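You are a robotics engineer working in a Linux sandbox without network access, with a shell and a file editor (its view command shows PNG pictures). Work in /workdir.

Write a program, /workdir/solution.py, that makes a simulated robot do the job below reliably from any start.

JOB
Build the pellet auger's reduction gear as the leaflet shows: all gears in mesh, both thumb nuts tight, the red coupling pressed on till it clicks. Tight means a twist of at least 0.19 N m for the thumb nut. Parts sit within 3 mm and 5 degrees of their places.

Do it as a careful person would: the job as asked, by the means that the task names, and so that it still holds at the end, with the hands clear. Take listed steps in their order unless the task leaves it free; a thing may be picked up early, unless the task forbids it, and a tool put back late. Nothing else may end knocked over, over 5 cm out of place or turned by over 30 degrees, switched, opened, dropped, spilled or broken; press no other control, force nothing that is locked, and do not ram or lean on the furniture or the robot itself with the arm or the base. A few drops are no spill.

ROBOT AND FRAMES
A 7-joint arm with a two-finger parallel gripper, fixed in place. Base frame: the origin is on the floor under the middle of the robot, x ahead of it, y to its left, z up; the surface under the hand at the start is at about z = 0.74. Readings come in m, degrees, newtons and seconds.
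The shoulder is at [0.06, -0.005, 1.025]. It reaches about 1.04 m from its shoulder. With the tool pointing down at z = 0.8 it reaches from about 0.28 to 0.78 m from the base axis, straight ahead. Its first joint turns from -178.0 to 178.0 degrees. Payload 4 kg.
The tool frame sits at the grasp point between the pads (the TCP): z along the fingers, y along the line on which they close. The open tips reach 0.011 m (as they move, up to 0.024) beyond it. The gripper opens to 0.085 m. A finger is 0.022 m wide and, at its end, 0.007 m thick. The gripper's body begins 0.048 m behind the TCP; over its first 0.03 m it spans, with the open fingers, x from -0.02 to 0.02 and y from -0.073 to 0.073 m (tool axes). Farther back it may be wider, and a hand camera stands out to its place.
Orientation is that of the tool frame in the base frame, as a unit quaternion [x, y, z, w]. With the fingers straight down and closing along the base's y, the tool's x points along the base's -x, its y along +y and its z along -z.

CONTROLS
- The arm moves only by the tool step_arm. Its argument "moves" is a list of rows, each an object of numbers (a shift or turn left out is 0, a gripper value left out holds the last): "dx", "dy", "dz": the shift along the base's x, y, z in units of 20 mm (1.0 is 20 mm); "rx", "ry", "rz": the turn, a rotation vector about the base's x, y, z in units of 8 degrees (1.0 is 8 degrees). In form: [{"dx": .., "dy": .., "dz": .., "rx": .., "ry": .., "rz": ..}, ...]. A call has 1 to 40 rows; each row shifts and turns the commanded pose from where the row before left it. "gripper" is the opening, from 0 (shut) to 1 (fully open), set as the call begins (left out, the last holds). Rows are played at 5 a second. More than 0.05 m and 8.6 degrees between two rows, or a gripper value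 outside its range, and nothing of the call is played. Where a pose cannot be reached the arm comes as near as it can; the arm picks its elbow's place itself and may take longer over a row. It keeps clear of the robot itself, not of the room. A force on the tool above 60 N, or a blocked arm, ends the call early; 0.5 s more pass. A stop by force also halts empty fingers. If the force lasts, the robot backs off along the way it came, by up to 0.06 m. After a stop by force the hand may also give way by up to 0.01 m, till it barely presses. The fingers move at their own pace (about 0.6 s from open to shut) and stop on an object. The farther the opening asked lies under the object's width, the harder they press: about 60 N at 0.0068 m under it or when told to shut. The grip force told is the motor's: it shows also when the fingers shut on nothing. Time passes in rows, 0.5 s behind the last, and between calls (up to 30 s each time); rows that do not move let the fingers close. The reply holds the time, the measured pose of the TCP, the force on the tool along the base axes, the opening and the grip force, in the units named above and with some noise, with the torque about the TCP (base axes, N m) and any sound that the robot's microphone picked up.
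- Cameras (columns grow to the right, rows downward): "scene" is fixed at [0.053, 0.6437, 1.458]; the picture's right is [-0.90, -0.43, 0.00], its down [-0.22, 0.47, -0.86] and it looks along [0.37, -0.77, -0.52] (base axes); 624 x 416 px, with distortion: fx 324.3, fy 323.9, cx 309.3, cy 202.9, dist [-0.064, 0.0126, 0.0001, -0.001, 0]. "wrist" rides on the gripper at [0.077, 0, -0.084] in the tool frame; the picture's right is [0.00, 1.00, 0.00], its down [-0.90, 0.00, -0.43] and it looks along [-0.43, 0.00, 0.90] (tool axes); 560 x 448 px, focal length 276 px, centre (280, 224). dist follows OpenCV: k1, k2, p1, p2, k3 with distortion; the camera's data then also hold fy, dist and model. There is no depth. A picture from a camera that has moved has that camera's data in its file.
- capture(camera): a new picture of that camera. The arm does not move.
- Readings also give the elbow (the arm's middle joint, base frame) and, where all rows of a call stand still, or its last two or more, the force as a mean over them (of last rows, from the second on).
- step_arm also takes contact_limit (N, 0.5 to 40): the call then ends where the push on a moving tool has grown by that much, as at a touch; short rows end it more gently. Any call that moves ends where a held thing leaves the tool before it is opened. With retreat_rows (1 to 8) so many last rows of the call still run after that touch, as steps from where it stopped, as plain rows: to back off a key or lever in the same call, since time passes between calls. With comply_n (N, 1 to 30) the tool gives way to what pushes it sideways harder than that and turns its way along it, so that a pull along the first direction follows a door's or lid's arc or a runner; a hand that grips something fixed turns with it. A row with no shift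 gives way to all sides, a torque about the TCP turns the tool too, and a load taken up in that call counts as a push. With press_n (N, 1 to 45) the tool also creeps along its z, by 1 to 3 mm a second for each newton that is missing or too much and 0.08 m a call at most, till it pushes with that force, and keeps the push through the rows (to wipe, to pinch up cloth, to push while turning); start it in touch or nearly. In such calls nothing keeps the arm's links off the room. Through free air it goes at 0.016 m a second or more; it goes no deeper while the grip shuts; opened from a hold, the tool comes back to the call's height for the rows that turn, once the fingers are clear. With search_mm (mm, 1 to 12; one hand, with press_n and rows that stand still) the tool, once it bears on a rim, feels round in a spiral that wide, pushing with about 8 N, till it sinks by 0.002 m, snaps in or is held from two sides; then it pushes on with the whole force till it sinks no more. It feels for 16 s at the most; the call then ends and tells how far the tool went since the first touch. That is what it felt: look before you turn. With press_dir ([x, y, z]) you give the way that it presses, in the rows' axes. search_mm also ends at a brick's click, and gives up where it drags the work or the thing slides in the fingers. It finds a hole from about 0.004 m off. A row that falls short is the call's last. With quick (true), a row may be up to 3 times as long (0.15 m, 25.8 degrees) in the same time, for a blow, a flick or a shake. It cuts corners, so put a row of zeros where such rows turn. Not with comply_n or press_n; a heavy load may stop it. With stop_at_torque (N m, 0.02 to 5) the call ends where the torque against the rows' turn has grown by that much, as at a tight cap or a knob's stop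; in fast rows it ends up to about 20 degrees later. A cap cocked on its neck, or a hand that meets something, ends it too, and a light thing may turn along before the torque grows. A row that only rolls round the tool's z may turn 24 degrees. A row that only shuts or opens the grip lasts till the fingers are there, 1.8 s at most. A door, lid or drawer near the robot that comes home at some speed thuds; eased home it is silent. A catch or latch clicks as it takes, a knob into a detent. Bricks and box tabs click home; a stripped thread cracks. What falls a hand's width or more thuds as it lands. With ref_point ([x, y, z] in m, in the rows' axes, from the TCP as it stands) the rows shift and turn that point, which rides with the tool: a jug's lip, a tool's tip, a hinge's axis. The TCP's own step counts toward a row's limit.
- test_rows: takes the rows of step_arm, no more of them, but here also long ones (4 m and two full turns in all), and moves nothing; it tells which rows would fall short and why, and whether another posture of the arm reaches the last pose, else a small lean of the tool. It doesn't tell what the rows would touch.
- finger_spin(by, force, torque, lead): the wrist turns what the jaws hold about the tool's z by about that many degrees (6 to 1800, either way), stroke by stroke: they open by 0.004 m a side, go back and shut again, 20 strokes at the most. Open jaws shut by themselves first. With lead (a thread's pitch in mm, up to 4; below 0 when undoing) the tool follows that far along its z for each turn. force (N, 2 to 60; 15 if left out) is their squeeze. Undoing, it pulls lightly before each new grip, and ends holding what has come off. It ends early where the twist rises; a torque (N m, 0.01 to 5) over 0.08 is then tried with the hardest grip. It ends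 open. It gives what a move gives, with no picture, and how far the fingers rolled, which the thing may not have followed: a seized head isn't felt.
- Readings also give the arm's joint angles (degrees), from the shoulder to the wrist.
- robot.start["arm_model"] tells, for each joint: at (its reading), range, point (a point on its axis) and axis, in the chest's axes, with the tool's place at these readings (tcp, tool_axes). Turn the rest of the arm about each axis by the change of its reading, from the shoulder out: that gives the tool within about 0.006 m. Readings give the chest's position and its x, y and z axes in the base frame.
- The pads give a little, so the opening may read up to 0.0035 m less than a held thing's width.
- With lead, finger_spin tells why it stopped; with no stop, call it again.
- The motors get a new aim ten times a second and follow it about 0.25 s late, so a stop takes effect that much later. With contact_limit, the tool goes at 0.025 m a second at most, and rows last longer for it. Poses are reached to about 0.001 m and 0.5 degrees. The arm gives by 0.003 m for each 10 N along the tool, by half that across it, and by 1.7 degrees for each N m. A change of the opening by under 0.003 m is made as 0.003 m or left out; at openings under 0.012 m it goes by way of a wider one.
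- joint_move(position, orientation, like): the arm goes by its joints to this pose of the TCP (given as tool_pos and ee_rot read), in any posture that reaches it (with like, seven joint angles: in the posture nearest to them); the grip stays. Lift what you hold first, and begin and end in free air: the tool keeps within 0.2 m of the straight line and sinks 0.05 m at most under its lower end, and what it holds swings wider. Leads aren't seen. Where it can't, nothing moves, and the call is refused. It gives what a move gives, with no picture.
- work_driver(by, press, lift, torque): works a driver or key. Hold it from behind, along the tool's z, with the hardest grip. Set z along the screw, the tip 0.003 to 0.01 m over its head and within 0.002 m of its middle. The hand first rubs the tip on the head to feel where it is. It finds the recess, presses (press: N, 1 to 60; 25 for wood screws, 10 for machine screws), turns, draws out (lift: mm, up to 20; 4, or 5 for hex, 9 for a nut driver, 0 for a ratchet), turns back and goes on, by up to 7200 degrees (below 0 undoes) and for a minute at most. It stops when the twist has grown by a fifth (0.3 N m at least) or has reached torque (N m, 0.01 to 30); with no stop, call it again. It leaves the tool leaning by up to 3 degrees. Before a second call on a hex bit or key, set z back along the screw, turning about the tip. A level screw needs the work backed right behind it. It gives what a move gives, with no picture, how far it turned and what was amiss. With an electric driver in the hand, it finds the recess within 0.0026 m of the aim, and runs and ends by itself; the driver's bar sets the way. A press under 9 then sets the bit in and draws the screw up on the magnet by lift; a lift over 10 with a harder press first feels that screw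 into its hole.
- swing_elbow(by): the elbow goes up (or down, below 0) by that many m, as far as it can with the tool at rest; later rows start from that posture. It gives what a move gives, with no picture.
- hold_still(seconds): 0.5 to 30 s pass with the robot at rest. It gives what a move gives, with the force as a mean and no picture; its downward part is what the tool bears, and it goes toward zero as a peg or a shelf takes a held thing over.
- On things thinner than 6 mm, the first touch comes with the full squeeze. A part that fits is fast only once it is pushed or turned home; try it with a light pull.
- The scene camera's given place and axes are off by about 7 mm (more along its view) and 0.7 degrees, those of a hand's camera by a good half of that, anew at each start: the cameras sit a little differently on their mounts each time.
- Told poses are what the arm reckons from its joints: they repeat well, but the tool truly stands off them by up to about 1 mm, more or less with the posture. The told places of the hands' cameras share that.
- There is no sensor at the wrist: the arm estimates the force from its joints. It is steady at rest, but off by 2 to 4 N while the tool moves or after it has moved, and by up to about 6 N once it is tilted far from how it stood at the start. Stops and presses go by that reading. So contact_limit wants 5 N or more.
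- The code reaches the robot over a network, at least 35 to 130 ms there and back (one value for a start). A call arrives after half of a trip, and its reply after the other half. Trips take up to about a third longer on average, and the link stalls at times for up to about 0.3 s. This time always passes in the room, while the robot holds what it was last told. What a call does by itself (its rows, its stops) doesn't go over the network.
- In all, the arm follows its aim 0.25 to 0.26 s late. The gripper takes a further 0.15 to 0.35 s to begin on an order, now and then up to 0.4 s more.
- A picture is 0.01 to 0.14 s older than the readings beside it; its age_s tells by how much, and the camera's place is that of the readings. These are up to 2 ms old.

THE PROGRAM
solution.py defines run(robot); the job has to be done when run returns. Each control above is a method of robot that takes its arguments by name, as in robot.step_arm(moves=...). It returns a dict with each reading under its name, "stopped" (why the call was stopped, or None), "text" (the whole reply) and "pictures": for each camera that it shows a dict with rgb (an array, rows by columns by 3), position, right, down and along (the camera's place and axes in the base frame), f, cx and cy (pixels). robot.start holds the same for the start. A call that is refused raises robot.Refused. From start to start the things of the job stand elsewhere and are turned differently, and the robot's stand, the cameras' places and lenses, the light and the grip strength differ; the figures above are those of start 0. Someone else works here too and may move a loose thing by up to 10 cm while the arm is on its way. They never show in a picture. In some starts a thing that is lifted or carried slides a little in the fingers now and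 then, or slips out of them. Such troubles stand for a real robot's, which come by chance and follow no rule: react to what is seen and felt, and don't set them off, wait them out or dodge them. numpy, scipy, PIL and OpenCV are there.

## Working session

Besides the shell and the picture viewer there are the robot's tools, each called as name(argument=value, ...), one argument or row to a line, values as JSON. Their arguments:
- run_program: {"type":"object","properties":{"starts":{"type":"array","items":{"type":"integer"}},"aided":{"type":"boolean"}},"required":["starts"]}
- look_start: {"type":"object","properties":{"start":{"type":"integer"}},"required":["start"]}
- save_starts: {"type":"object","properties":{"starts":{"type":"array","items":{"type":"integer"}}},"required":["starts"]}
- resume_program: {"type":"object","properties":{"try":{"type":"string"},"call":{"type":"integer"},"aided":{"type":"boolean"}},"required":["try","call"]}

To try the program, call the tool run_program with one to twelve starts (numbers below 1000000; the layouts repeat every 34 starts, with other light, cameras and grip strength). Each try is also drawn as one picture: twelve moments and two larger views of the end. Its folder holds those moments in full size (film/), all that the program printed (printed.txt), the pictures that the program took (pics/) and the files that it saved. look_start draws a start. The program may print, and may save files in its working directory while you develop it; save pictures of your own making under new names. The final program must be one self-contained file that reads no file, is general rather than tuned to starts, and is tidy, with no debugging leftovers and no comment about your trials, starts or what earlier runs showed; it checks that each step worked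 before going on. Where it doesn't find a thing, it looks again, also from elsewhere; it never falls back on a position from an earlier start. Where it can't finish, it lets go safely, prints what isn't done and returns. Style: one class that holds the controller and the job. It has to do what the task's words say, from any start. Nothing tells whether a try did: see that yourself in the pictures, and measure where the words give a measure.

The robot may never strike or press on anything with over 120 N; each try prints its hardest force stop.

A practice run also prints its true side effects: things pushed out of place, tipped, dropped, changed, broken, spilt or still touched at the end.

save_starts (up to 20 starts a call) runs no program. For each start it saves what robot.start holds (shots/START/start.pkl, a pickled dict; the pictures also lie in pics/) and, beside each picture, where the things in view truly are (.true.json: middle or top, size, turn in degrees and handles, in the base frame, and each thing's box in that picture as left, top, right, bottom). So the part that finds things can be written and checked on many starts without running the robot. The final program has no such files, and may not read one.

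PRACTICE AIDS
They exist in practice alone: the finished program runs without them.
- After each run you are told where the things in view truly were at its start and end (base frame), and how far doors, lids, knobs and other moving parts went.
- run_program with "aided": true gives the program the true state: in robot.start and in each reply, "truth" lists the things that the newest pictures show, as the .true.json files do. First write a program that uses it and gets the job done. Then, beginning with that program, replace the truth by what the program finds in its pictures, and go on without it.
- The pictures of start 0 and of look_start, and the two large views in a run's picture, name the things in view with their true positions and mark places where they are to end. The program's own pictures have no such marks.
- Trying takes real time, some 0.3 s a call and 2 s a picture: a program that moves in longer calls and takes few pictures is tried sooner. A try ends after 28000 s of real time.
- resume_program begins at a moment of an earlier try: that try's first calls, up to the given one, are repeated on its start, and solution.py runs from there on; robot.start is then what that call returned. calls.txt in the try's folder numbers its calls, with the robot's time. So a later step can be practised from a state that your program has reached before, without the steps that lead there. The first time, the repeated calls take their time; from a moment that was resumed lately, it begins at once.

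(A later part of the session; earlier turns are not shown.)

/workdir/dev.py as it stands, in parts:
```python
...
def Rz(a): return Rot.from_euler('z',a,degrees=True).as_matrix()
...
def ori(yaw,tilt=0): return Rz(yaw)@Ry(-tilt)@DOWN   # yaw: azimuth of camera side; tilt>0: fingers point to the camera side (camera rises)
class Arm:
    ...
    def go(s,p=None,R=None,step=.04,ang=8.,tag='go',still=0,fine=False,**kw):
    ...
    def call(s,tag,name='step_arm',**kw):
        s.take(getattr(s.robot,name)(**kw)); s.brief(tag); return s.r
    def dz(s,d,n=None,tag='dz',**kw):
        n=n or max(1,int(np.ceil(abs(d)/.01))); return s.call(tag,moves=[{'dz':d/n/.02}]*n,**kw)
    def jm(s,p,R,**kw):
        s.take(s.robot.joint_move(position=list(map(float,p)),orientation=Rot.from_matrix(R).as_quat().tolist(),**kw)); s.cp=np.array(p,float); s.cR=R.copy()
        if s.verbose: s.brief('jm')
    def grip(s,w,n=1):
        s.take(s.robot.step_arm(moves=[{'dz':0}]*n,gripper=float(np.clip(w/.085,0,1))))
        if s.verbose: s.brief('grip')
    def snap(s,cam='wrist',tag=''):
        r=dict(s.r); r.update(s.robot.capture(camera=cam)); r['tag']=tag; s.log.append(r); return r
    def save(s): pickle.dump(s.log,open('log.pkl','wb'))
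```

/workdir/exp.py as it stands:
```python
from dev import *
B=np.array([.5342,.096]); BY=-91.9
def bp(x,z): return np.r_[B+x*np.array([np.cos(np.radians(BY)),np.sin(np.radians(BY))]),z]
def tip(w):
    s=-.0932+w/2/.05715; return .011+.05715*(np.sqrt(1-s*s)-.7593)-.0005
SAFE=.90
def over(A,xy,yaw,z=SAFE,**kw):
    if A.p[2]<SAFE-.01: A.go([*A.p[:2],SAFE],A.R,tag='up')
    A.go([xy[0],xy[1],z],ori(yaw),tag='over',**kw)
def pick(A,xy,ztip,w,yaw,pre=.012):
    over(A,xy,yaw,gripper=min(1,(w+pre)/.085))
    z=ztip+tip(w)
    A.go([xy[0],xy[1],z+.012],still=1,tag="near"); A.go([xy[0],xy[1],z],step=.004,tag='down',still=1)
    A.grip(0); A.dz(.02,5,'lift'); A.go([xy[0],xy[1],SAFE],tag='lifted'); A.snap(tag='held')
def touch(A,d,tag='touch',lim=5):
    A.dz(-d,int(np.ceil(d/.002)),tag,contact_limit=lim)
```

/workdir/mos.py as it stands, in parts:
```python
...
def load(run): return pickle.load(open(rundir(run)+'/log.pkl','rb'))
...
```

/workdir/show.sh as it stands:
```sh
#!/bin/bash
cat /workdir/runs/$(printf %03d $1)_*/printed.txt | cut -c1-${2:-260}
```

```bash
cd /workdir; cat > solution.py <<'E'
import sys,os,time; sys.path.insert(0,'/workdir')
from exp import *
def run(robot):
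    A=Arm(robot); t0=time.time()
    def chk():
        if A.r['gripper_width']<.005: raise RuntimeError('lost')
    try:
        A.grip(.068); A.go([*A.p[:2],SAFE]); A.snap(tag='after')
        for xy,top,yaw,x in (([.407,.255],.793,70,-.111),([.522,-.395],.781,-80,.111)):
            pick(A,xy,top-.016,.0175,yaw); chk()
            over(A,bp(x,0),-92)
            A.go(bp(x,.819+.025+tip(.0175)+.003),still=1); A.snap(tag='pre')
            touch(A,.072); A.snap(tag='in')
            A.grip(.028); A.go([*A.p[:2],SAFE])
        # lying pinion
        ya=-87.3; a=Rz(ya)[:,0]; c=np.array([.4882,-.4215,.7525]); g=c+a*.003
        R=ori(ya,-30); p=g-R[:,2]*.0145+[0,0,.003]
        A.go([*(p-R[:,2]*.05)[:2],SAFE],R,gripper=.04/.085); A.go(p-R[:,2]*.03); A.go(p,step=.005,still=1,contact_limit=8); A.snap(tag='at')
        A.grip(0); A.dz(.02,5); A.go([*A.p[:2],SAFE]); A.snap(tag='held'); chk()
        foot=R.T@(c-a*.035-p)
        R2=ori(-10,60); spot=np.array([.60,-.08,.74])
        A.go(spot-R2@foot+[0,0,.1],R2); A.go(spot-R2@foot+[0,0,.006],still=1); A.snap(tag='pre'); A.snap('scene')
        touch(A,.012); A.grip(.045); A.go(A.p-R2[:,2]*.05,step=.01); A.go([*A.p[:2],SAFE]); A.snap(tag='stood')
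    finally: A.save(); print(time.time()-t0)
E
```

```text
(no output)
```

resume_program(
  try="012_start2",
  call=183,
  aided=true,
)

```text
start 2: the program ran to its end; ended at 389 s after 48 calls; force stops 0; side effects: none; picture: runs/013_start2/film.png
truly, at the start (base frame, m): gear base middle [0.535, 0.096, 0.779], turned -92.0 degrees; sealed bearing middle [0.421, 0.025, 0.752], turned 124.0 degrees; sealed bearing middle [0.457, 0.268, 0.756], turned 50.0 degrees; axle pin middle [0.52, 0.287, 0.78], turned -90.0 degrees; double gear middle [0.451, 0.531, 0.753], turned -28.0 degrees; short spacer middle [0.627, 0.188, 0.746], turned -19.0 degrees; long spacer middle [0.407, 0.255, 0.772], turned -123.0 degrees; sealed bearing middle [0.373, 0.137, 0.754], turned 131.0 degrees; sealed bearing middle [0.348, -0.095, 0.744], turned 168.0 degrees; axle pin middle [0.509, -0.193, 0.78], turned -89.0 degrees; double gear middle [0.649, 0.035, 0.753], turned -42.0 degrees; short spacer middle [0.597, -0.106, 0.746], turned -64.0 degrees; long spacer middle [0.522, -0.395, 0.76], turned -9.0 degrees; brass gear wheel middle [0.336, 0.414, 0.778], turned 143.0 degrees; motor pinion middle [0.489, -0.422, 0.753], turned -177.0 degrees; bearing plate middle [0.395, 0.07, 0.745], turned -90.0 degrees
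truly, at the end (base frame, m): gear base middle [0.535, 0.096, 0.779], turned -92.0 degrees; sealed bearing middle [0.421, 0.025, 0.752], turned 124.0 degrees; double gear middle [0.534, 0.078, 0.782], turned -172.0 degrees; long spacer middle [0.538, 0.206, 0.776], turned 84.0 degrees; sealed bearing middle [0.373, 0.137, 0.754], turned 131.0 degrees; double gear middle [0.535, 0.116, 0.769], turned -127.0 degrees; short spacer middle [0.535, 0.116, 0.789], turned -159.0 degrees; long spacer middle [0.531, -0.014, 0.776], turned -21.0 degrees; brass gear wheel middle [0.537, 0.154, 0.789], turned 1.0 degrees; motor pinion middle [0.603, -0.079, 0.775], turned -70.0 degrees; bearing plate middle [0.395, 0.07, 0.745], turned -90.0 degrees; thumb nut middle [0.355, 0.236, 0.748], turned -151.0 degrees; thumb nut middle [0.444, -0.075, 0.748], turned 78.0 degrees; drive coupling middle [0.395, 0.313, 0.764], turned 93.0 degrees; parts board middle [0.51, -0.271, 0.754], turned -89.0 degrees; leaflet middle [0.829, 0.16, 0.873], turned -97.0 degrees
3] T [0.0, 0.39, 0.4] w 0.0399 0.1 q7 -40.0 out of reach, approached as far as the arm can: row 12 (row 12: joint 6 at its end (1 is at the shoulder); short by 0.034 m and 2.0 degrees)
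go t 368.9 p [0.4911, -0.4336, 0.8492] e [ 1.7 13.1 55.2] [-1.3 -0.1 -0.4] F [2.1, -0.3, -0.3] T [-0.12, 0.27, 0.26] w 0.0399 0.0 q7 -39.1 out of reach, approached as far as the arm can: row 2 (row 2: joint 6 at its end (1 is at the shoulder); short by 0.021 m and 1.0 degrees)
go t 373.1 p [0.4891, -0.4321, 0.7675] e [ 0.4 -0.4 -0.6] [-0.2 -0.2 -0.2] F [1.1, -0.9, 0.7] T [-0.12, 0.18, 0.44] w 0.0399 0.1 q7 -35.0 
grip t 374.5 p [0.4891, -0.4321, 0.7677] e [ 0.4 -0.4 -0.4] [-0.2 -0.2 -0.2] F [1.3, -1.0, 0.9] T [-0.11, 0.17, 0.44] w 0.0252 55.3 q7 -35.0 mean force: [1.05, -0.99, 0.81]
dz t 376.1 p [0.4894, -0.4318, 0.788] e [ 0.7 -0.1 19.9] [-0.2 -0.2 -0.2] F [0.4, -0.1, -0.3] T [-0.3, 0.08, 0.1] w 0.0252 55.5 q7 -35.7 
go t 377.0 p [0.4889, -0.4313, 0.8347] e [ -0.5   0.5 -65.3] [ 0.  -0.1  0.4] F [1.4, -0.6, -0.7] T [-0.07, 0.22, 0.12] w 0.0252 55.6 q7 -38.8 out of reach, approached as far as the arm can: row 2 (row 2: joint 6 at its end (1 is at the shoulder); short by 0.028 m and 0.0 degrees)
go t 381.2 p [0.5843, -0.0769, 0.8854] e [-0.4  0.4  0.1] [ 0.2  0.  -0.1] F [1.1, -0.2, -1.4] T [-0.25, -0.03, 0.02] w 0.0252 55.8 q7 13.2 
go t 382.6 p [0.5874, -0.0765, 0.7953] e [2.7 0.8 4. ] [ 0.9  0.2 -0.3] F [4.5, 0.8, 9.4] T [0.54, 0.72, -0.1] w 0.0252 55.9 q7 12.9 
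touch t 383.9 p [0.5874, -0.0761, 0.7948] e [2.7 1.2 3.5] [ 1.3  0.3 -0.4] F [3.2, 1.1, 2.5] T [0.08, 0.28, -0.19] w 0.0252 55.7 q7 12.6 stopped in row 3: the force on the tool changed by as much as was asked; the commanded pose now lies on the row's line, as far along as the tool got
grip t 385.0 p [0.5874, -0.0785, 0.7959] e [ 2.7 -1.2  4.7] [ 0.4  0.1 -0.3] F [5.4, 0.3, 2.7] T [-0.05, 0.43, -0.37] w 0.0448 0.0 q7 13.1 mean force: [5.17, 0.97, 2.77]
go t 386.7 p [0.5575, -0.0729, 0.8137] e [12.7 -1.9 -7.2] [ 0.2 -0.1 -0.5] F [7.5, 0.2, 1.4] T [-0.02, 0.23, -0.55] w 0.0448 0.0 q7 25.4 out of reach, approached as far as the arm can: row 5 (row 5: joint 4 at its end (1 is at the shoulder); short by 0.006 m and 0.0 degrees)
go t 388.9 p [0.5576, -0.0726, 0.8505] e [  0.1   0.3 -49.5] [-0.2  0.   0.3] F [1.0, 0.1, -0.1] T [-0.12, 0.2, -0.23] w 0.0448 0.0 q7 87.7 out of reach, approached as far as the arm can: row 2 (row 2: joint 4 at its end (1 is at the shoulder); short by 0.019 m and 0.0 degrees)
121.58268427848816
```

```bash
cd /workdir; ./show.sh 13 330 | grep -E "touch|reach"; python3 mos.py 13 "[2,3,5,6,7,8,9,10,11]" 3 1;  python3 - <<'E'
from mos import *
L=load(13)
for r in L[-5:]:
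  print(r['tag'],r['tool_pos'],r['joint angles'],[{k:v for k,v in t.items() if k not in('box','size','name')} for t in r['truth'] if t['name']=='motor pinion'])
import pickle
print(pickle.load(open('shots/2/start.pkl','rb'))['arm_model'])
E
```

```text
touch t 335.9 p [0.5377, 0.2071, 0.8661] e [-0.2  0.2 -5.1] [-0.  -0.2  0.1] F [1.4, -0.8, 0.8] T [0.12, 0.15, 0.0] w 0.0178 55.9 q7 -100.8 stopped in row 5: the force on the tool changed by as much as was asked; the commanded pose now lies on the row's line, as far along as the tool got
touch t 361.6 p [0.5309, -0.0143, 0.8049] e [  0.4   0.6 -66.3] [ 0.1 -0.1 -0.3] F [-0.1, -0.5, 1.4] T [0.02, 0.07, 0.27] w 0.0171 55.8 q7 -72.4 stopped in row 36: the force on the tool changed by as much as was asked; the commanded pose now lies on the row's line, as far along as the tool got
go t 367.6 p [0.493, -0.4226, 0.899] e [ 3.1 34.1 -1. ] [-2.6  0.2 -0.4] F [2.2, -1.6, 1.3] T [0.0, 0.39, 0.4] w 0.0399 0.1 q7 -40.0 out of reach, approached as far as the arm can: row 12 (row 12: joint 6 at its end (1 is at the shoulder); short by 0.034 m and 2.0 degrees)
go t 368.9 p [0.4911, -0.4336, 0.8492] e [ 1.7 13.1 55.2] [-1.3 -0.1 -0.4] F [2.1, -0.3, -0.3] T [-0.12, 0.27, 0.26] w 0.0399 0.0 q7 -39.1 out of reach, approached as far as the arm can: row 2 (row 2: joint 6 at its end (1 is at the shoulder); short by 0.021 m and 1.0 degrees)
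go t 377.0 p [0.4889, -0.4313, 0.8347] e [ -0.5   0.5 -65.3] [ 0.  -0.1  0.4] F [1.4, -0.6, -0.7] T [-0.07, 0.22, 0.12] w 0.0252 55.6 q7 -38.8 out of reach, approached as far as the arm can: row 2 (row 2: joint 6 at its end (1 is at the shoulder); short by 0.028 m and 0.0 degrees)
touch t 383.9 p [0.5874, -0.0761, 0.7948] e [2.7 1.2 3.5] [ 1.3  0.3 -0.4] F [3.2, 1.1, 2.5] T [0.08, 0.28, -0.19] w 0.0252 55.7 q7 12.6 stopped in row 3: the force on the tool changed by as much as was asked; the commanded pose now lies on the row's line, as far along as the tool got
go t 386.7 p [0.5575, -0.0729, 0.8137] e [12.7 -1.9 -7.2] [ 0.2 -0.1 -0.5] F [7.5, 0.2, 1.4] T [-0.02, 0.23, -0.55] w 0.0448 0.0 q7 25.4 out of reach, approached as far as the arm can: row 5 (row 5: joint 4 at its end (1 is at the shoulder); short by 0.006 m and 0.0 degrees)
go t 388.9 p [0.5576, -0.0726, 0.8505] e [  0.1   0.3 -49.5] [-0.2  0.   0.3] F [1.0, 0.1, -0.1] T [-0.12, 0.2, -0.23] w 0.0448 0.0 q7 87.7 out of reach, approached as far as the arm can: row 2 (row 2: joint 4 at its end (1 is at the shoulder); short by 0.019 m and 0.0 degrees)
at [0.4891, -0.4321, 0.7675] [-53.2, 83.1, 3.5, 14.1, -20.3, 107.6, -35.0] [{'centre': [0.489, -0.422, 0.753], 'yaw': -177.0, 'tilt': 90, 'foot_top_z': [0.735, 0.77]}]
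held [0.4889, -0.4313, 0.8347] [-53.4, 82.5, 2.7, 3.4, -21.1, 118.6, -38.8] [{'centre': [0.488, -0.421, 0.82], 'yaw': -177.0, 'tilt': 90, 'foot_top_z': [0.802, 0.838]}]
pre [0.5874, -0.0765, 0.7953] [-19.5, 59.0, -16.1, 138.6, -6.0, -76.7, 12.9] [{'centre': [0.602, -0.078, 0.785], 'yaw': -65.0, 'tilt': 1, 'foot_top_z': [0.749, 0.82]}]
 [0.5874, -0.0765, 0.7953] [-19.5, 59.0, -16.1, 138.6, -6.0, -76.7, 12.9] [{'centre': [0.602, -0.079, 0.785], 'yaw': -65.0, 'tilt': 1, 'foot_top_z': [0.749, 0.82]}]
stood [0.5576, -0.0726, 0.8505] [-52.9, 97.3, -86.2, 144.9, -22.5, -102.0, 87.7] [{'centre': [0.603, -0.079, 0.775], 'yaw': -70.0, 'tilt': 0, 'foot_top_z': [0.74, 0.811]}]
{'at': [7.56, 14.47, 33.49, 92.39, -8.21, 75.61, -152.93], 'range': [[-175.0, 175.0], [-126.0, 126.0], [-175.0, 175.0], [2.0, 145.0], [-175.0, 175.0], [-117.0, 117.0], [-175.0, 175.0]], 'point': [[0.06, 0.0, -0.1284], [0.0607, -0.0053, 0.0], [0.1137, -0.0047, 0.2037], [0.1684, 0.0079, 0.4065], [0.3508, -0.0784, 0.3538], [0.4422, -0.1251, 0.3275], [0.4423, -0.1248, 0.16]], 'axis': [[0.0, 0.0, 1.0], [-0.1316, 0.9913, 0.0], [-0.2477, -0.0329, -0.9683], [0.4199, 0.897, -0.1379], [-0.862, 0.4417, 0.2486], [0.4561, 0.8899, 0.0005], [-0.0001, -0.0005, 1.0]], 'slides': [False, False, False, False, False, False, False], 'tcp': [0.4423, -0.1248, 0.018], 'tool_axes': [[-1.0, 0.0011, -0.0001], [0.0011, 1.0, 0.0005], [0.0001, 0.0005, -1.0]]}
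```

View /workdir/tmp/a.png

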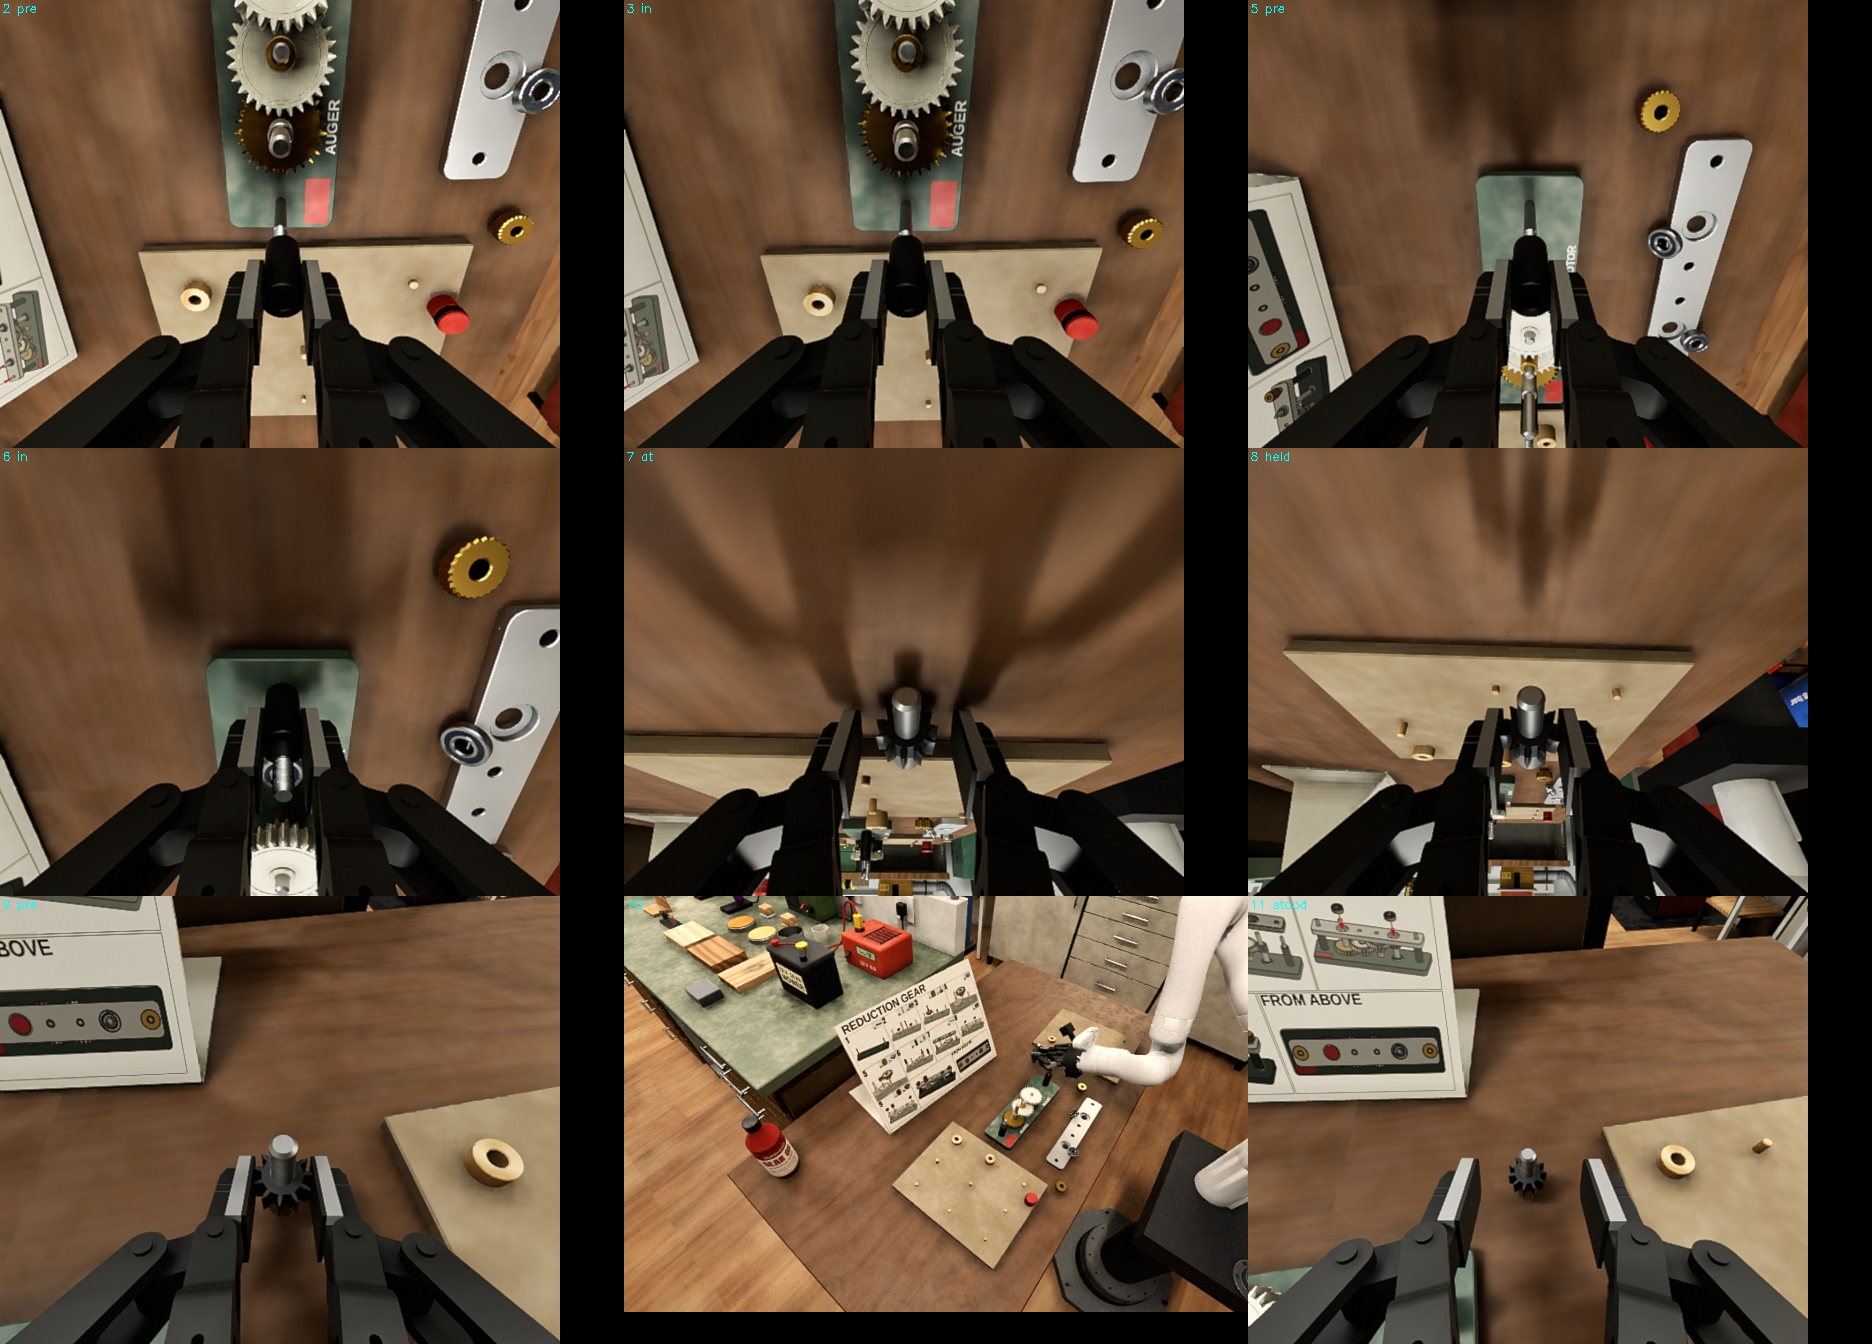

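```bash
cd /workdir; cat > solution.py <<'E'
import sys,os,time; sys.path.insert(0,'/workdir')
from exp import *
def run(robot):
    A=Arm(robot); t0=time.time()
    def chk():
        if A.r['gripper_width']<.005: raise RuntimeError('lost')
    try:
        A.go([.62,-.1,.93],ori(-10,20))
        A.jm([.603,-.079,.95],ori(-10),like=[-8,30,0,90,0,60,0])
        pick(A,[.603,-.079],.811-.02,.01,-10,pre=.02); chk()
        over(A,bp(.0575,0),-92)
        A.go(bp(.0575,.768+.051+tip(.01)),still=1); A.snap(tag='pre')
        touch(A,.024); A.snap(tag='in')
        for k in range(3):
            if A.p[2]<.8265: break
            A.call('turn',moves=[{'rz':(1,-2,2)[k]*.5}]*3,press_n=4); touch(A,.016)
        A.call('press',moves=[{'dz':0}]*3,press_n=8)
        A.grip(.03); A.go([*A.p[:2],SAFE]); A.snap(tag='after')
        # bearing on the plate
        pick(A,[.373,.137],.7525,.026,0); chk()
        over(A,[.60,-.10],0); A.go([.60,-.10,.7425+tip(.026)+.004],still=1); touch(A,.008); A.grip(.036)
        # leaning bearing, upright tool
        pick(A,[.421,.025],.745,.026,0); chk()
        over(A,[.63,-.02],0); A.go([.63,-.02,.745+tip(.026)+.004],still=1); touch(A,.008); A.grip(.036); A.go([*A.p[:2],SAFE]); A.snap(tag='flat')
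        pick(A,[.395,.07],.7415,.046,-90); chk()
        over(A,bp(0,0),-91.9)
        A.go(bp(0,.827+.0015+tip(.046)+.003),still=1); A.snap(tag='pre')
        touch(A,.04); A.snap(tag='in')
    finally: A.save(); print(time.time()-t0)
E
tail -3 runs/013_start2/calls.txt
```

```text
229 386.7 s step_arm
230 388.9 s step_arm
231 389.0 s capture
```

resume_program(
  try="013_start2",
  call=230,
  aided=true,
)

```text
start 2: the program crashed; ended at 410 s after 9 calls; force stops 0; side effects: none; picture: runs/014_start2/film.png
truly, at the start (base frame, m): gear base middle [0.535, 0.096, 0.779], turned -92.0 degrees; sealed bearing middle [0.421, 0.025, 0.752], turned 124.0 degrees; sealed bearing middle [0.457, 0.268, 0.756], turned 50.0 degrees; axle pin middle [0.52, 0.287, 0.78], turned -90.0 degrees; double gear middle [0.451, 0.531, 0.753], turned -28.0 degrees; short spacer middle [0.627, 0.188, 0.746], turned -19.0 degrees; long spacer middle [0.407, 0.255, 0.772], turned -123.0 degrees; sealed bearing middle [0.373, 0.137, 0.754], turned 131.0 degrees; sealed bearing middle [0.348, -0.095, 0.744], turned 168.0 degrees; axle pin middle [0.509, -0.193, 0.78], turned -89.0 degrees; double gear middle [0.649, 0.035, 0.753], turned -42.0 degrees; short spacer middle [0.597, -0.106, 0.746], turned -64.0 degrees; long spacer middle [0.522, -0.395, 0.76], turned -9.0 degrees; brass gear wheel middle [0.336, 0.414, 0.778], turned 143.0 degrees; motor pinion middle [0.489, -0.422, 0.753], turned -177.0 degrees; bearing plate middle [0.395, 0.07, 0.745], turned -90.0 degrees
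truly, at the end (base frame, m): gear base middle [0.534, 0.096, 0.779], turned -92.0 degrees; sealed bearing middle [0.421, 0.025, 0.752], turned 124.0 degrees; axle pin middle [0.535, 0.116, 0.775], turned -173.0 degrees; double gear middle [0.534, 0.078, 0.782], turned -172.0 degrees; short spacer middle [0.534, 0.078, 0.762], turned -113.0 degrees; long spacer middle [0.538, 0.206, 0.776], turned 84.0 degrees; sealed bearing middle [0.373, 0.137, 0.754], turned 131.0 degrees; sealed bearing middle [0.533, 0.039, 0.756], turned 75.0 degrees; axle pin middle [0.534, 0.077, 0.774], turned 179.0 degrees; double gear middle [0.535, 0.116, 0.769], turned -127.0 degrees; short spacer middle [0.535, 0.116, 0.789], turned -159.0 degrees; long spacer middle [0.531, -0.014, 0.776], turned -21.0 degrees; brass gear wheel middle [0.537, 0.154, 0.789], turned 1.0 degrees; motor pinion middle [0.493, -0.421, 0.753], turned -172.0 degrees; bearing plate middle [0.395, 0.07, 0.745], turned -90.0 degrees; thumb nut middle [0.355, 0.236, 0.748], turned -151.0 degrees
go t 390.9 p [0.6201, -0.1002, 0.9308] e [ 0.1 -0.2  0.8] [-0.2 -0.2  0.3] F [0.4, -0.5, 0.8] T [0.05, 0.13, 0.06] w 0.0448 0.3 q7 123.8 
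jm t 403.2 p [0.603, -0.0791, 0.9502] e [ 0.  -0.1  0.2] [ 0.2 -0.2 -0.2] F [1.4, -1.4, 0.9] T [0.11, 0.24, 0.07] w 0.0448 0.1 q7 3.0 
over t 404.2 p [0.6034, -0.0783, 0.9001] e [0.4 0.7 0.1] [-0.1  0.4  0.4] F [-0.5, -1.7, 1.4] T [0.17, -0.06, 0.08] w 0.0297 0.0 q7 4.2 
near t 405.4 p [0.6026, -0.0796, 0.8266] e [-0.4 -0.6 -0.7] [-0.1 -0.1 -0.2] F [-0.1, 0.1, -0.1] T [-0.02, 0.0, 0.14] w 0.0297 0.0 q7 4.7 
down t 406.7 p [0.6033, -0.079, 0.816] e [0.3 0.  0.7] [-0.1 -0.1 -0.2] F [0.3, -0.1, 1.0] T [-0.03, 0.1, 0.21] w 0.0297 0.0 q7 4.8 
grip t 407.9 p [0.6032, -0.079, 0.816] e [0.2 0.  0.7] [-0.1 -0.1  0.2] F [0.5, -0.2, 0.7] T [-0.1, 0.13, 0.22] w 0.0 45.0 q7 5.2 mean force: [0.43, -0.11, 0.78]
lift t 409.4 p [0.6028, -0.079, 0.836] e [-0.2  0.  20.7] [-0.1 -0.1  0.2] F [0.9, 0.7, -0.2] T [-0.2, 0.16, -0.03] w 0.0 45.0 q7 4.9 
lifted t 410.4 p [0.6031, -0.0789, 0.8998] e [ 0.1  0.1 -0.2] [-0.1 -0.1 -0.2] F [0.8, -0.6, 0.1] T [0.11, 0.22, -0.05] w 0.0 45.2 q7 3.6 
13.805859565734863
Traceback (most recent call last):
  File "solution.py", line 10, in run
    pick(A,[.603,-.079],.811-.02,.01,-10,pre=.02); chk()
                                                   ~~~^^
  File "solution.py", line 6, in chk
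    if A.r['gripper_width']<.005: raise RuntimeError('lost')
                                  ^^^^^^^^^^^^^^^^^^^^^^^^^^
RuntimeError: lost
```

```bash
cd /workdir; ls runs/014_start2/film; sed -n 205,235p runs/014_start2/calls.txt | tr '\n' ';'; echo; sed -n 205,235p runs/013_start2/calls.txt | tr '\n' ';'
```

```text
00_306s.png
01_323s.png
02_323s.png
03_342s.png
04_342s.png
05_362s.png
06_362s.png
07_382s.png
08_382s.png
09_403s.png
10_403s.png
11_410s.png
205 347.6 s step_arm;206 349.5 s step_arm;207 349.6 s capture;208 352.1 s step_arm;209 353.8 s step_arm;210 353.9 s capture;211 361.6 s step_arm;212 361.7 s capture;213 362.8 s step_arm;214 364.0 s step_arm;215 367.6 s step_arm;216 368.9 s step_arm;217 373.1 s step_arm;218 373.1 s capture;219 374.5 s step_arm;220 376.1 s step_arm;221 377.1 s step_arm;222 377.2 s capture;223 381.5 s step_arm;224 382.9 s step_arm;225 382.9 s capture;226 383.0 s capture;227 384.1 s step_arm;228 385.2 s step_arm;229 386.8 s step_arm;230 388.9 s step_arm;231 390.9 s step_arm;232 403.2 s joint_move;233 404.2 s step_arm;234 405.4 s step_arm;235 406.7 s step_arm;
205 347.6 s step_arm;206 349.5 s step_arm;207 349.6 s capture;208 352.1 s step_arm;209 353.8 s step_arm;210 353.9 s capture;211 361.6 s step_arm;212 361.7 s capture;213 362.8 s step_arm;214 364.0 s step_arm;215 367.6 s step_arm;216 368.9 s step_arm;217 373.1 s step_arm;218 373.1 s capture;219 374.5 s step_arm;220 376.1 s step_arm;221 377.0 s step_arm;222 377.1 s capture;223 381.2 s step_arm;224 382.6 s step_arm;225 382.6 s capture;226 382.7 s capture;227 383.9 s step_arm;228 385.0 s step_arm;229 386.7 s step_arm;230 388.9 s step_arm;231 389.0 s capture;
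```

View /workdir/runs/014_start2/film.png

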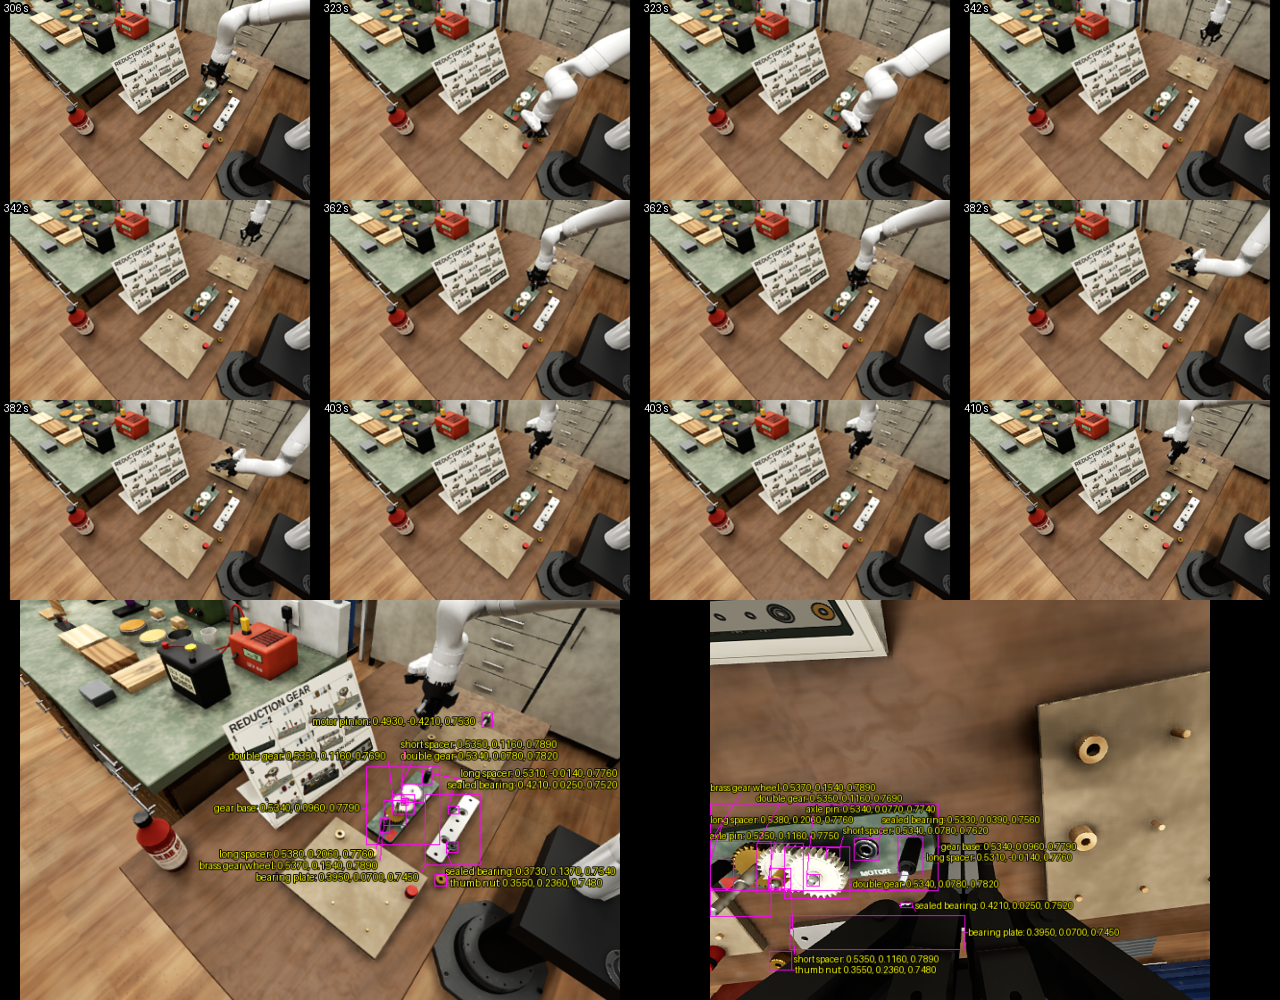

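```bash
cd /workdir; cat > solution.py <<'E'
import sys,os,time; sys.path.insert(0,'/workdir')
from exp import *
def run(robot):
    A=Arm(robot); t0=time.time()
    def chk():
        if A.r['gripper_width']<.005: raise RuntimeError('lost')
    def tr(name): return [t for t in A.snap('scene')['truth'] if t['name']==name]
    try:
        ya=-87.3; a=Rz(ya)[:,0]; c=np.array([.4882,-.4215,.7525]); g=c+a*.003
        R=ori(ya,-25); p=g-R[:,2]*.0145+[0,0,.001]
        A.go([*p[:2],SAFE],ori(ya,-5),gripper=.04/.085); A.go(p-R[:,2]*.03,R); A.go(p,step=.005,still=1,contact_limit=8)
        A.grip(0); A.dz(.02,5); A.go([*A.p[:2],SAFE],ori(ya,0)); A.snap(tag='held'); chk()
        foot=R.T@(c-a*.035-p)
        R2=ori(-15,65); spot=np.array([.68,-.14,.74])
        A.go(spot-R2@foot+[0,0,.1],R2); A.go(spot-R2@foot+[0,0,.006],still=1); A.snap(tag='pre')
        touch(A,.012); A.grip(.04); A.go(A.p-R2[:,2]*.04,step=.01); A.go([.66,-.13,SAFE],ori(-15,30)); A.snap(tag='stood')
        t=tr('motor pinion')[0]; print(t)
        pick(A,t['centre'][:2],.811-.02,.01,-15,pre=.02); chk()
        over(A,bp(.0575,0),-92)
        A.go(bp(.0575,.768+.051+tip(.01)),still=1); A.snap(tag='pre')
        touch(A,.024); A.snap(tag='in')
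        for k in range(3):
            if A.p[2]<.8265: break
            A.call('turn',moves=[{'rz':(1,-2,2)[k]*.5}]*3,press_n=4); touch(A,.016)
        A.call('press',moves=[{'dz':0}]*3,press_n=8)
        A.grip(.03); A.go([*A.p[:2],SAFE]); A.snap(tag='after')
        # bearing on the plate
        pick(A,[.373,.137],.7525,.026,0); chk()
        over(A,[.60,-.10],0); A.go([.60,-.10,.7425+tip(.026)+.004],still=1); touch(A,.008); A.grip(.036)
        # leaning bearing, upright tool
        pick(A,[.421,.025],.745,.026,0); chk()
        over(A,[.63,-.02],0); A.go([.63,-.02,.745+tip(.026)+.004],still=1); touch(A,.008); A.grip(.036); A.go([*A.p[:2],SAFE]); A.snap(tag='flat')
        pick(A,[.395,.07],.7415,.046,-90); chk()
        over(A,bp(0,0),-91.9)
        A.go(bp(0,.827+.0015+tip(.046)+.003),still=1); A.snap(tag='pre')
        touch(A,.04); A.snap(tag='in')
    finally: A.save(); print(time.time()-t0)
E
```

```text
(no output)
```

resume_program(
  try="013_start2",
  call=214,
  aided=true,
)

```text
start 2: the program ran to its end; ended at 468 s after 75 calls; force stops 0; side effects: auger bridge is still touched; picture: runs/015_start2/film.png
truly, at the start (base frame, m): gear base middle [0.535, 0.096, 0.779], turned -92.0 degrees; sealed bearing middle [0.421, 0.025, 0.752], turned 124.0 degrees; sealed bearing middle [0.457, 0.268, 0.756], turned 50.0 degrees; axle pin middle [0.52, 0.287, 0.78], turned -90.0 degrees; double gear middle [0.451, 0.531, 0.753], turned -28.0 degrees; short spacer middle [0.627, 0.188, 0.746], turned -19.0 degrees; long spacer middle [0.407, 0.255, 0.772], turned -123.0 degrees; sealed bearing middle [0.373, 0.137, 0.754], turned 131.0 degrees; sealed bearing middle [0.348, -0.095, 0.744], turned 168.0 degrees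; axle pin middle [0.509, -0.193, 0.78], turned -89.0 degrees; double gear middle [0.649, 0.035, 0.753], turned -42.0 degrees; short spacer middle [0.597, -0.106, 0.746], turned -64.0 degrees; long spacer middle [0.522, -0.395, 0.76], turned -9.0 degrees; brass gear wheel middle [0.336, 0.414, 0.778], turned 143.0 degrees; motor pinion middle [0.489, -0.422, 0.753], turned -177.0 degrees; bearing plate middle [0.395, 0.07, 0.745], turned -90.0 degrees
truly, at the end (base frame, m): gear base middle [0.535, 0.096, 0.779], turned -92.0 degrees; sealed bearing middle [0.623, -0.019, 0.744], turned 135.0 degrees; double gear middle [0.533, 0.077, 0.782], turned -177.0 degrees; long spacer middle [0.538, 0.206, 0.776], turned 84.0 degrees; double gear middle [0.535, 0.116, 0.769], turned -127.0 degrees; brass gear wheel middle [0.537, 0.154, 0.789], turned 1.0 degrees; motor pinion middle [0.533, 0.039, 0.787], turned -136.0 degrees; bearing plate middle [0.534, 0.096, 0.822], turned -92.0 degrees; thumb nut middle [0.355, 0.236, 0.748], turned -151.0 degrees; thumb nut middle [0.444, -0.075, 0.748], turned 78.0 degrees; drive coupling middle [0.395, 0.313, 0.764], turned 93.0 degrees; parts board middle [0.52, 0.365, 0.754], turned -90.0 degrees; leaflet middle [0.829, 0.16, 0.873], turned -97.0 degrees; parts board middle [0.51, -0.271, 0.754], turned -89.0 degrees
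0.0252 55.4 q7 -1.0 
lifted t 442.7 p [0.4208, 0.0261, 0.9012] e [-0.2  1.1  1.2] [-0.1  0.   0.2] F [0.6, -0.1, 0.6] T [-0.01, 0.18, -0.13] w 0.0252 55.6 q7 -2.5 
over t 445.3 p [0.6299, -0.0207, 0.8993] e [-0.1 -0.7 -0.7] [ 0.2 -0.1 -0.2] F [-0.7, 0.3, 0.3] T [-0.22, 0.15, -0.05] w 0.0252 55.3 q7 4.1 
go t 446.8 p [0.6299, -0.019, 0.7736] e [-0.1  1.   0.9] [ 0.  -0.1  0.1] F [1.0, 0.1, 1.6] T [-0.23, -0.06, 0.0] w 0.0252 55.3 q7 4.5 
touch t 448.0 p [0.629, -0.0191, 0.7736] e [-1.   0.9  0.9] [-0.1  0.1  0.1] F [-0.1, -0.3, 0.8] T [-0.22, 0.05, 0.04] w 0.0252 55.5 q7 4.5 stopped in row 3: the force on the tool changed by as much as was asked; the commanded pose now lies on the row's line, as far along as the tool got
grip t 449.1 p [0.6291, -0.019, 0.7735] e [-0.9  1.   0.8] [-0.1  0.1  0.1] F [0.2, -0.3, 0.2] T [-0.22, 0.02, 0.04] w 0.036 0.0 q7 4.5 mean force: [0.21, -0.22, 0.29]
go t 451.3 p [0.6295, -0.0191, 0.899] e [ 0.4 -0.1 -1. ] [-0.1  0.1  0.1] F [0.2, 0.6, -0.8] T [-0.12, 0.09, 0.01] w 0.036 0.0 q7 4.0 
over t 455.0 p [0.396, 0.069, 0.9011] e [ 1.  -1.   1.1] [-0.4 -0.1 -0.3] F [0.0, -0.6, -0.1] T [0.07, -0.02, -0.07] w 0.0581 0.0 q7 -91.1 
near t 456.6 p [0.3945, 0.0702, 0.7752] e [-0.5  0.2  0.2] [0.5 0.  0.3] F [1.1, 0.2, 1.0] T [-0.08, 0.14, 0.12] w 0.0581 0.1 q7 -77.8 
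down t 458.1 p [0.3954, 0.0701, 0.7623] e [ 0.4  0.1 -0.7] [-0.2  0.1 -0.2] F [0.2, 0.0, 1.2] T [-0.12, 0.14, 0.06] w 0.0581 0.1 q7 -78.0 
grip t 460.0 p [0.3953, 0.0701, 0.7624] e [ 0.3  0.1 -0.6] [-0.2  0.1 -0.2] F [0.2, 0.0, 2.0] T [-0.35, 0.25, -0.01] w 0.0458 55.3 q7 -77.9 mean force: [0.1, -0.17, 1.48]
lift t 461.6 p [0.3948, 0.0704, 0.7827] e [-0.2  0.4 19.7] [-0.3  0.2 -0.2] F [0.4, 0.4, -3.4] T [-0.07, 0.2, -0.19] w 0.0458 55.1 q7 -79.6 
lifted t 462.7 p [0.3956, 0.0695, 0.9003] e [ 0.6 -0.5  0.3] [ 0.  -0.2 -0.2] F [-0.1, -1.0, -3.7] T [-0.03, 0.09, -0.03] w 0.0458 55.2 q7 -89.8 
over t 464.3 p [0.5341, 0.0965, 0.8991] e [-0.1  0.5 -0.9] [ 0.2 -0.   0.2] F [-0.1, -1.0, -1.9] T [-0.08, 0.04, -0.03] w 0.0458 55.5 q7 -88.8 
go t 465.4 p [0.534, 0.0957, 0.8531] e [-0.2 -0.3  0.1] [-0.  -0.2  0.2] F [-0.1, -0.7, -2.5] T [0.06, 0.01, 0.1] w 0.0458 56.2 q7 -86.9 
touch t 467.9 p [0.534, 0.0969, 0.8391] e [ -0.2   0.9 -13.9] [-0.1 -0.1 -0. ] F [1.8, 1.5, -3.3] T [-0.02, 0.05, -0.19] w 0.0458 56.0 q7 -86.6 stopped in row 9: the force on the tool changed by as much as was asked; the commanded pose now lies on the row's line, as far along as the tool got
143.44446110725403
```

```bash
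cd /workdir; ./show.sh 15 200 | grep -E "touch|reach|turn|press|name"; python3 mos.py 15 "[4,5,6,7,10,11,12,13]" 4 1 "(70,50,490,448)"; tail -4 runs/015_start2/calls.txt
```

```text
touch t 381.5 p [0.6665, -0.1362, 0.7846] e [ 0.2  0.1 -5.5] [-0.   0.1 -0.1] F [0.9, -0.9, 0.2] T [-0.03, -0.03, 0.12] w 0.0252 55.8 q7 -2.0 stopped in row 6: the force on the tool changed by as much
{'name': 'motor pinion', 'centre': [0.68, -0.14, 0.775], 'size': [0.025, 0.025, 0.07], 'yaw': -71.0, 'tilt': 0, 'foot_top_z': [0.74, 0.811]}
touch t 401.4 p [0.5328, 0.0386, 0.8268] e [  0.5   0.1 -16.5] [-0.2  0.1  0.1] F [1.2, -0.8, -0.6] T [0.0, 0.2, 0.11] w 0.0095 55.7 q7 -79.6 stopped in row 10: the force on the tool changed by as muc
turn t 402.6 p [0.5328, 0.0388, 0.8268] e [  0.5   0.3 -16.5] [-0.3  0.2 11.7] F [1.1, -2.0, 3.5] T [-0.06, 0.15, 0.17] w 0.0095 55.6 q7 -70.5 
touch t 403.7 p [0.5329, 0.0386, 0.8267] e [  0.6   0.1 -16.6] [-0.2  0.2 11.7] F [0.9, -1.3, 0.0] T [0.01, 0.1, 0.14] w 0.0095 55.5 q7 -70.4 stopped in row 3: the force on the tool changed by as much
turn t 404.9 p [0.533, 0.0386, 0.8268] e [  0.7   0.1 -16.5] [ -0.1   0.1 -12.2] F [1.6, -1.0, 3.0] T [-0.14, 0.24, 0.11] w 0.0095 55.7 q7 -89.3 
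touch t 406.0 p [0.5328, 0.0385, 0.8268] e [  0.5  -0.  -16.5] [ -0.1   0.1 -12.1] F [1.4, -0.3, 0.6] T [-0.05, 0.27, 0.04] w 0.0095 55.4 q7 -89.2 stopped in row 3: the force on the tool changed by as
turn t 407.2 p [0.5333, 0.0386, 0.8267] e [  1.    0.1 -16.6] [-0.2  0.3 11.8] F [1.1, -1.6, 5.3] T [-0.15, 0.28, 0.11] w 0.0095 55.7 q7 -70.1 
touch t 408.4 p [0.5331, 0.0386, 0.8267] e [  0.8   0.1 -16.6] [ 0.   0.3 12. ] F [1.0, -0.8, 1.3] T [-0.04, 0.3, 0.14] w 0.0095 56.0 q7 -69.9 stopped in row 3: the force on the tool changed by as muc
press t 409.5 p [0.5331, 0.0387, 0.8267] e [  0.8   0.2 -16.6] [-0.1  0.2 12. ] F [0.2, -0.7, 7.2] T [-0.11, 0.4, 0.19] w 0.0095 55.4 q7 -69.9 mean force: [0.61, -1.15, 5.88]
touch t 429.7 p [0.5993, -0.1, 0.7664] e [-0.7  0.  -3.8] [0.3 0.2 0. ] F [-0.4, -0.8, 2.4] T [0.09, 0.06, 0.23] w 0.0252 55.9 q7 14.5 stopped in row 4: the force on the tool changed by as much as was
touch t 448.0 p [0.629, -0.0191, 0.7736] e [-1.   0.9  0.9] [-0.1  0.1  0.1] F [-0.1, -0.3, 0.8] T [-0.22, 0.05, 0.04] w 0.0252 55.5 q7 4.5 stopped in row 3: the force on the tool changed by as much a
touch t 467.9 p [0.534, 0.0969, 0.8391] e [ -0.2   0.9 -13.9] [-0.1 -0.1 -0. ] F [1.8, 1.5, -3.3] T [-0.02, 0.05, -0.19] w 0.0458 56.0 q7 -86.6 stopped in row 9: the force on the tool changed by as mu
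286 465.4 s step_arm
287 465.5 s capture
288 467.9 s step_arm
289 468.0 s capture
```

View /workdir/tmp/a.png

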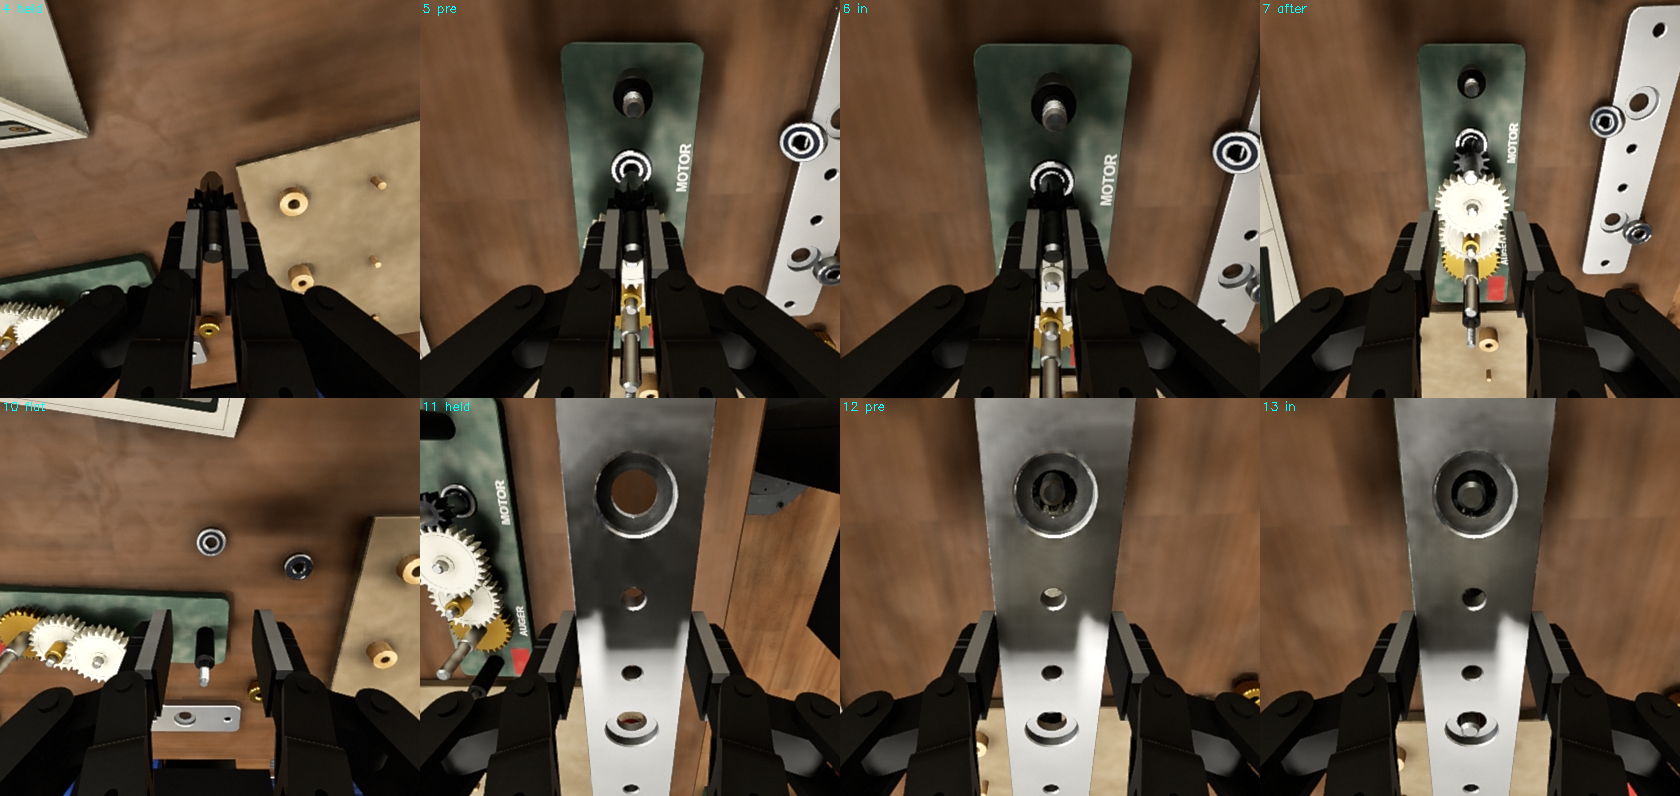

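```bash
cd /workdir; cat > solution.py <<'E'
import sys,os,time; sys.path.insert(0,'/workdir')
from exp import *
def run(robot):
    A=Arm(robot); t0=time.time()
    def tr(*names): print([(t['name'],t['centre'],t['yaw'],t['tilt']) for t in A.snap('scene')['truth'] if t['name'] in names])
    try:
        tr('gear base','bearing plate','motor pinion')
        for k in range(3):
            A.call('press',moves=[{'dz':0}]*8,press_n=8,comply_n=2)
            tr('gear base','bearing plate')
            if A.p[2]<.8205: break
        A.snap()
    finally: A.save(); print(time.time()-t0)
E
```

```text
(no output)
```

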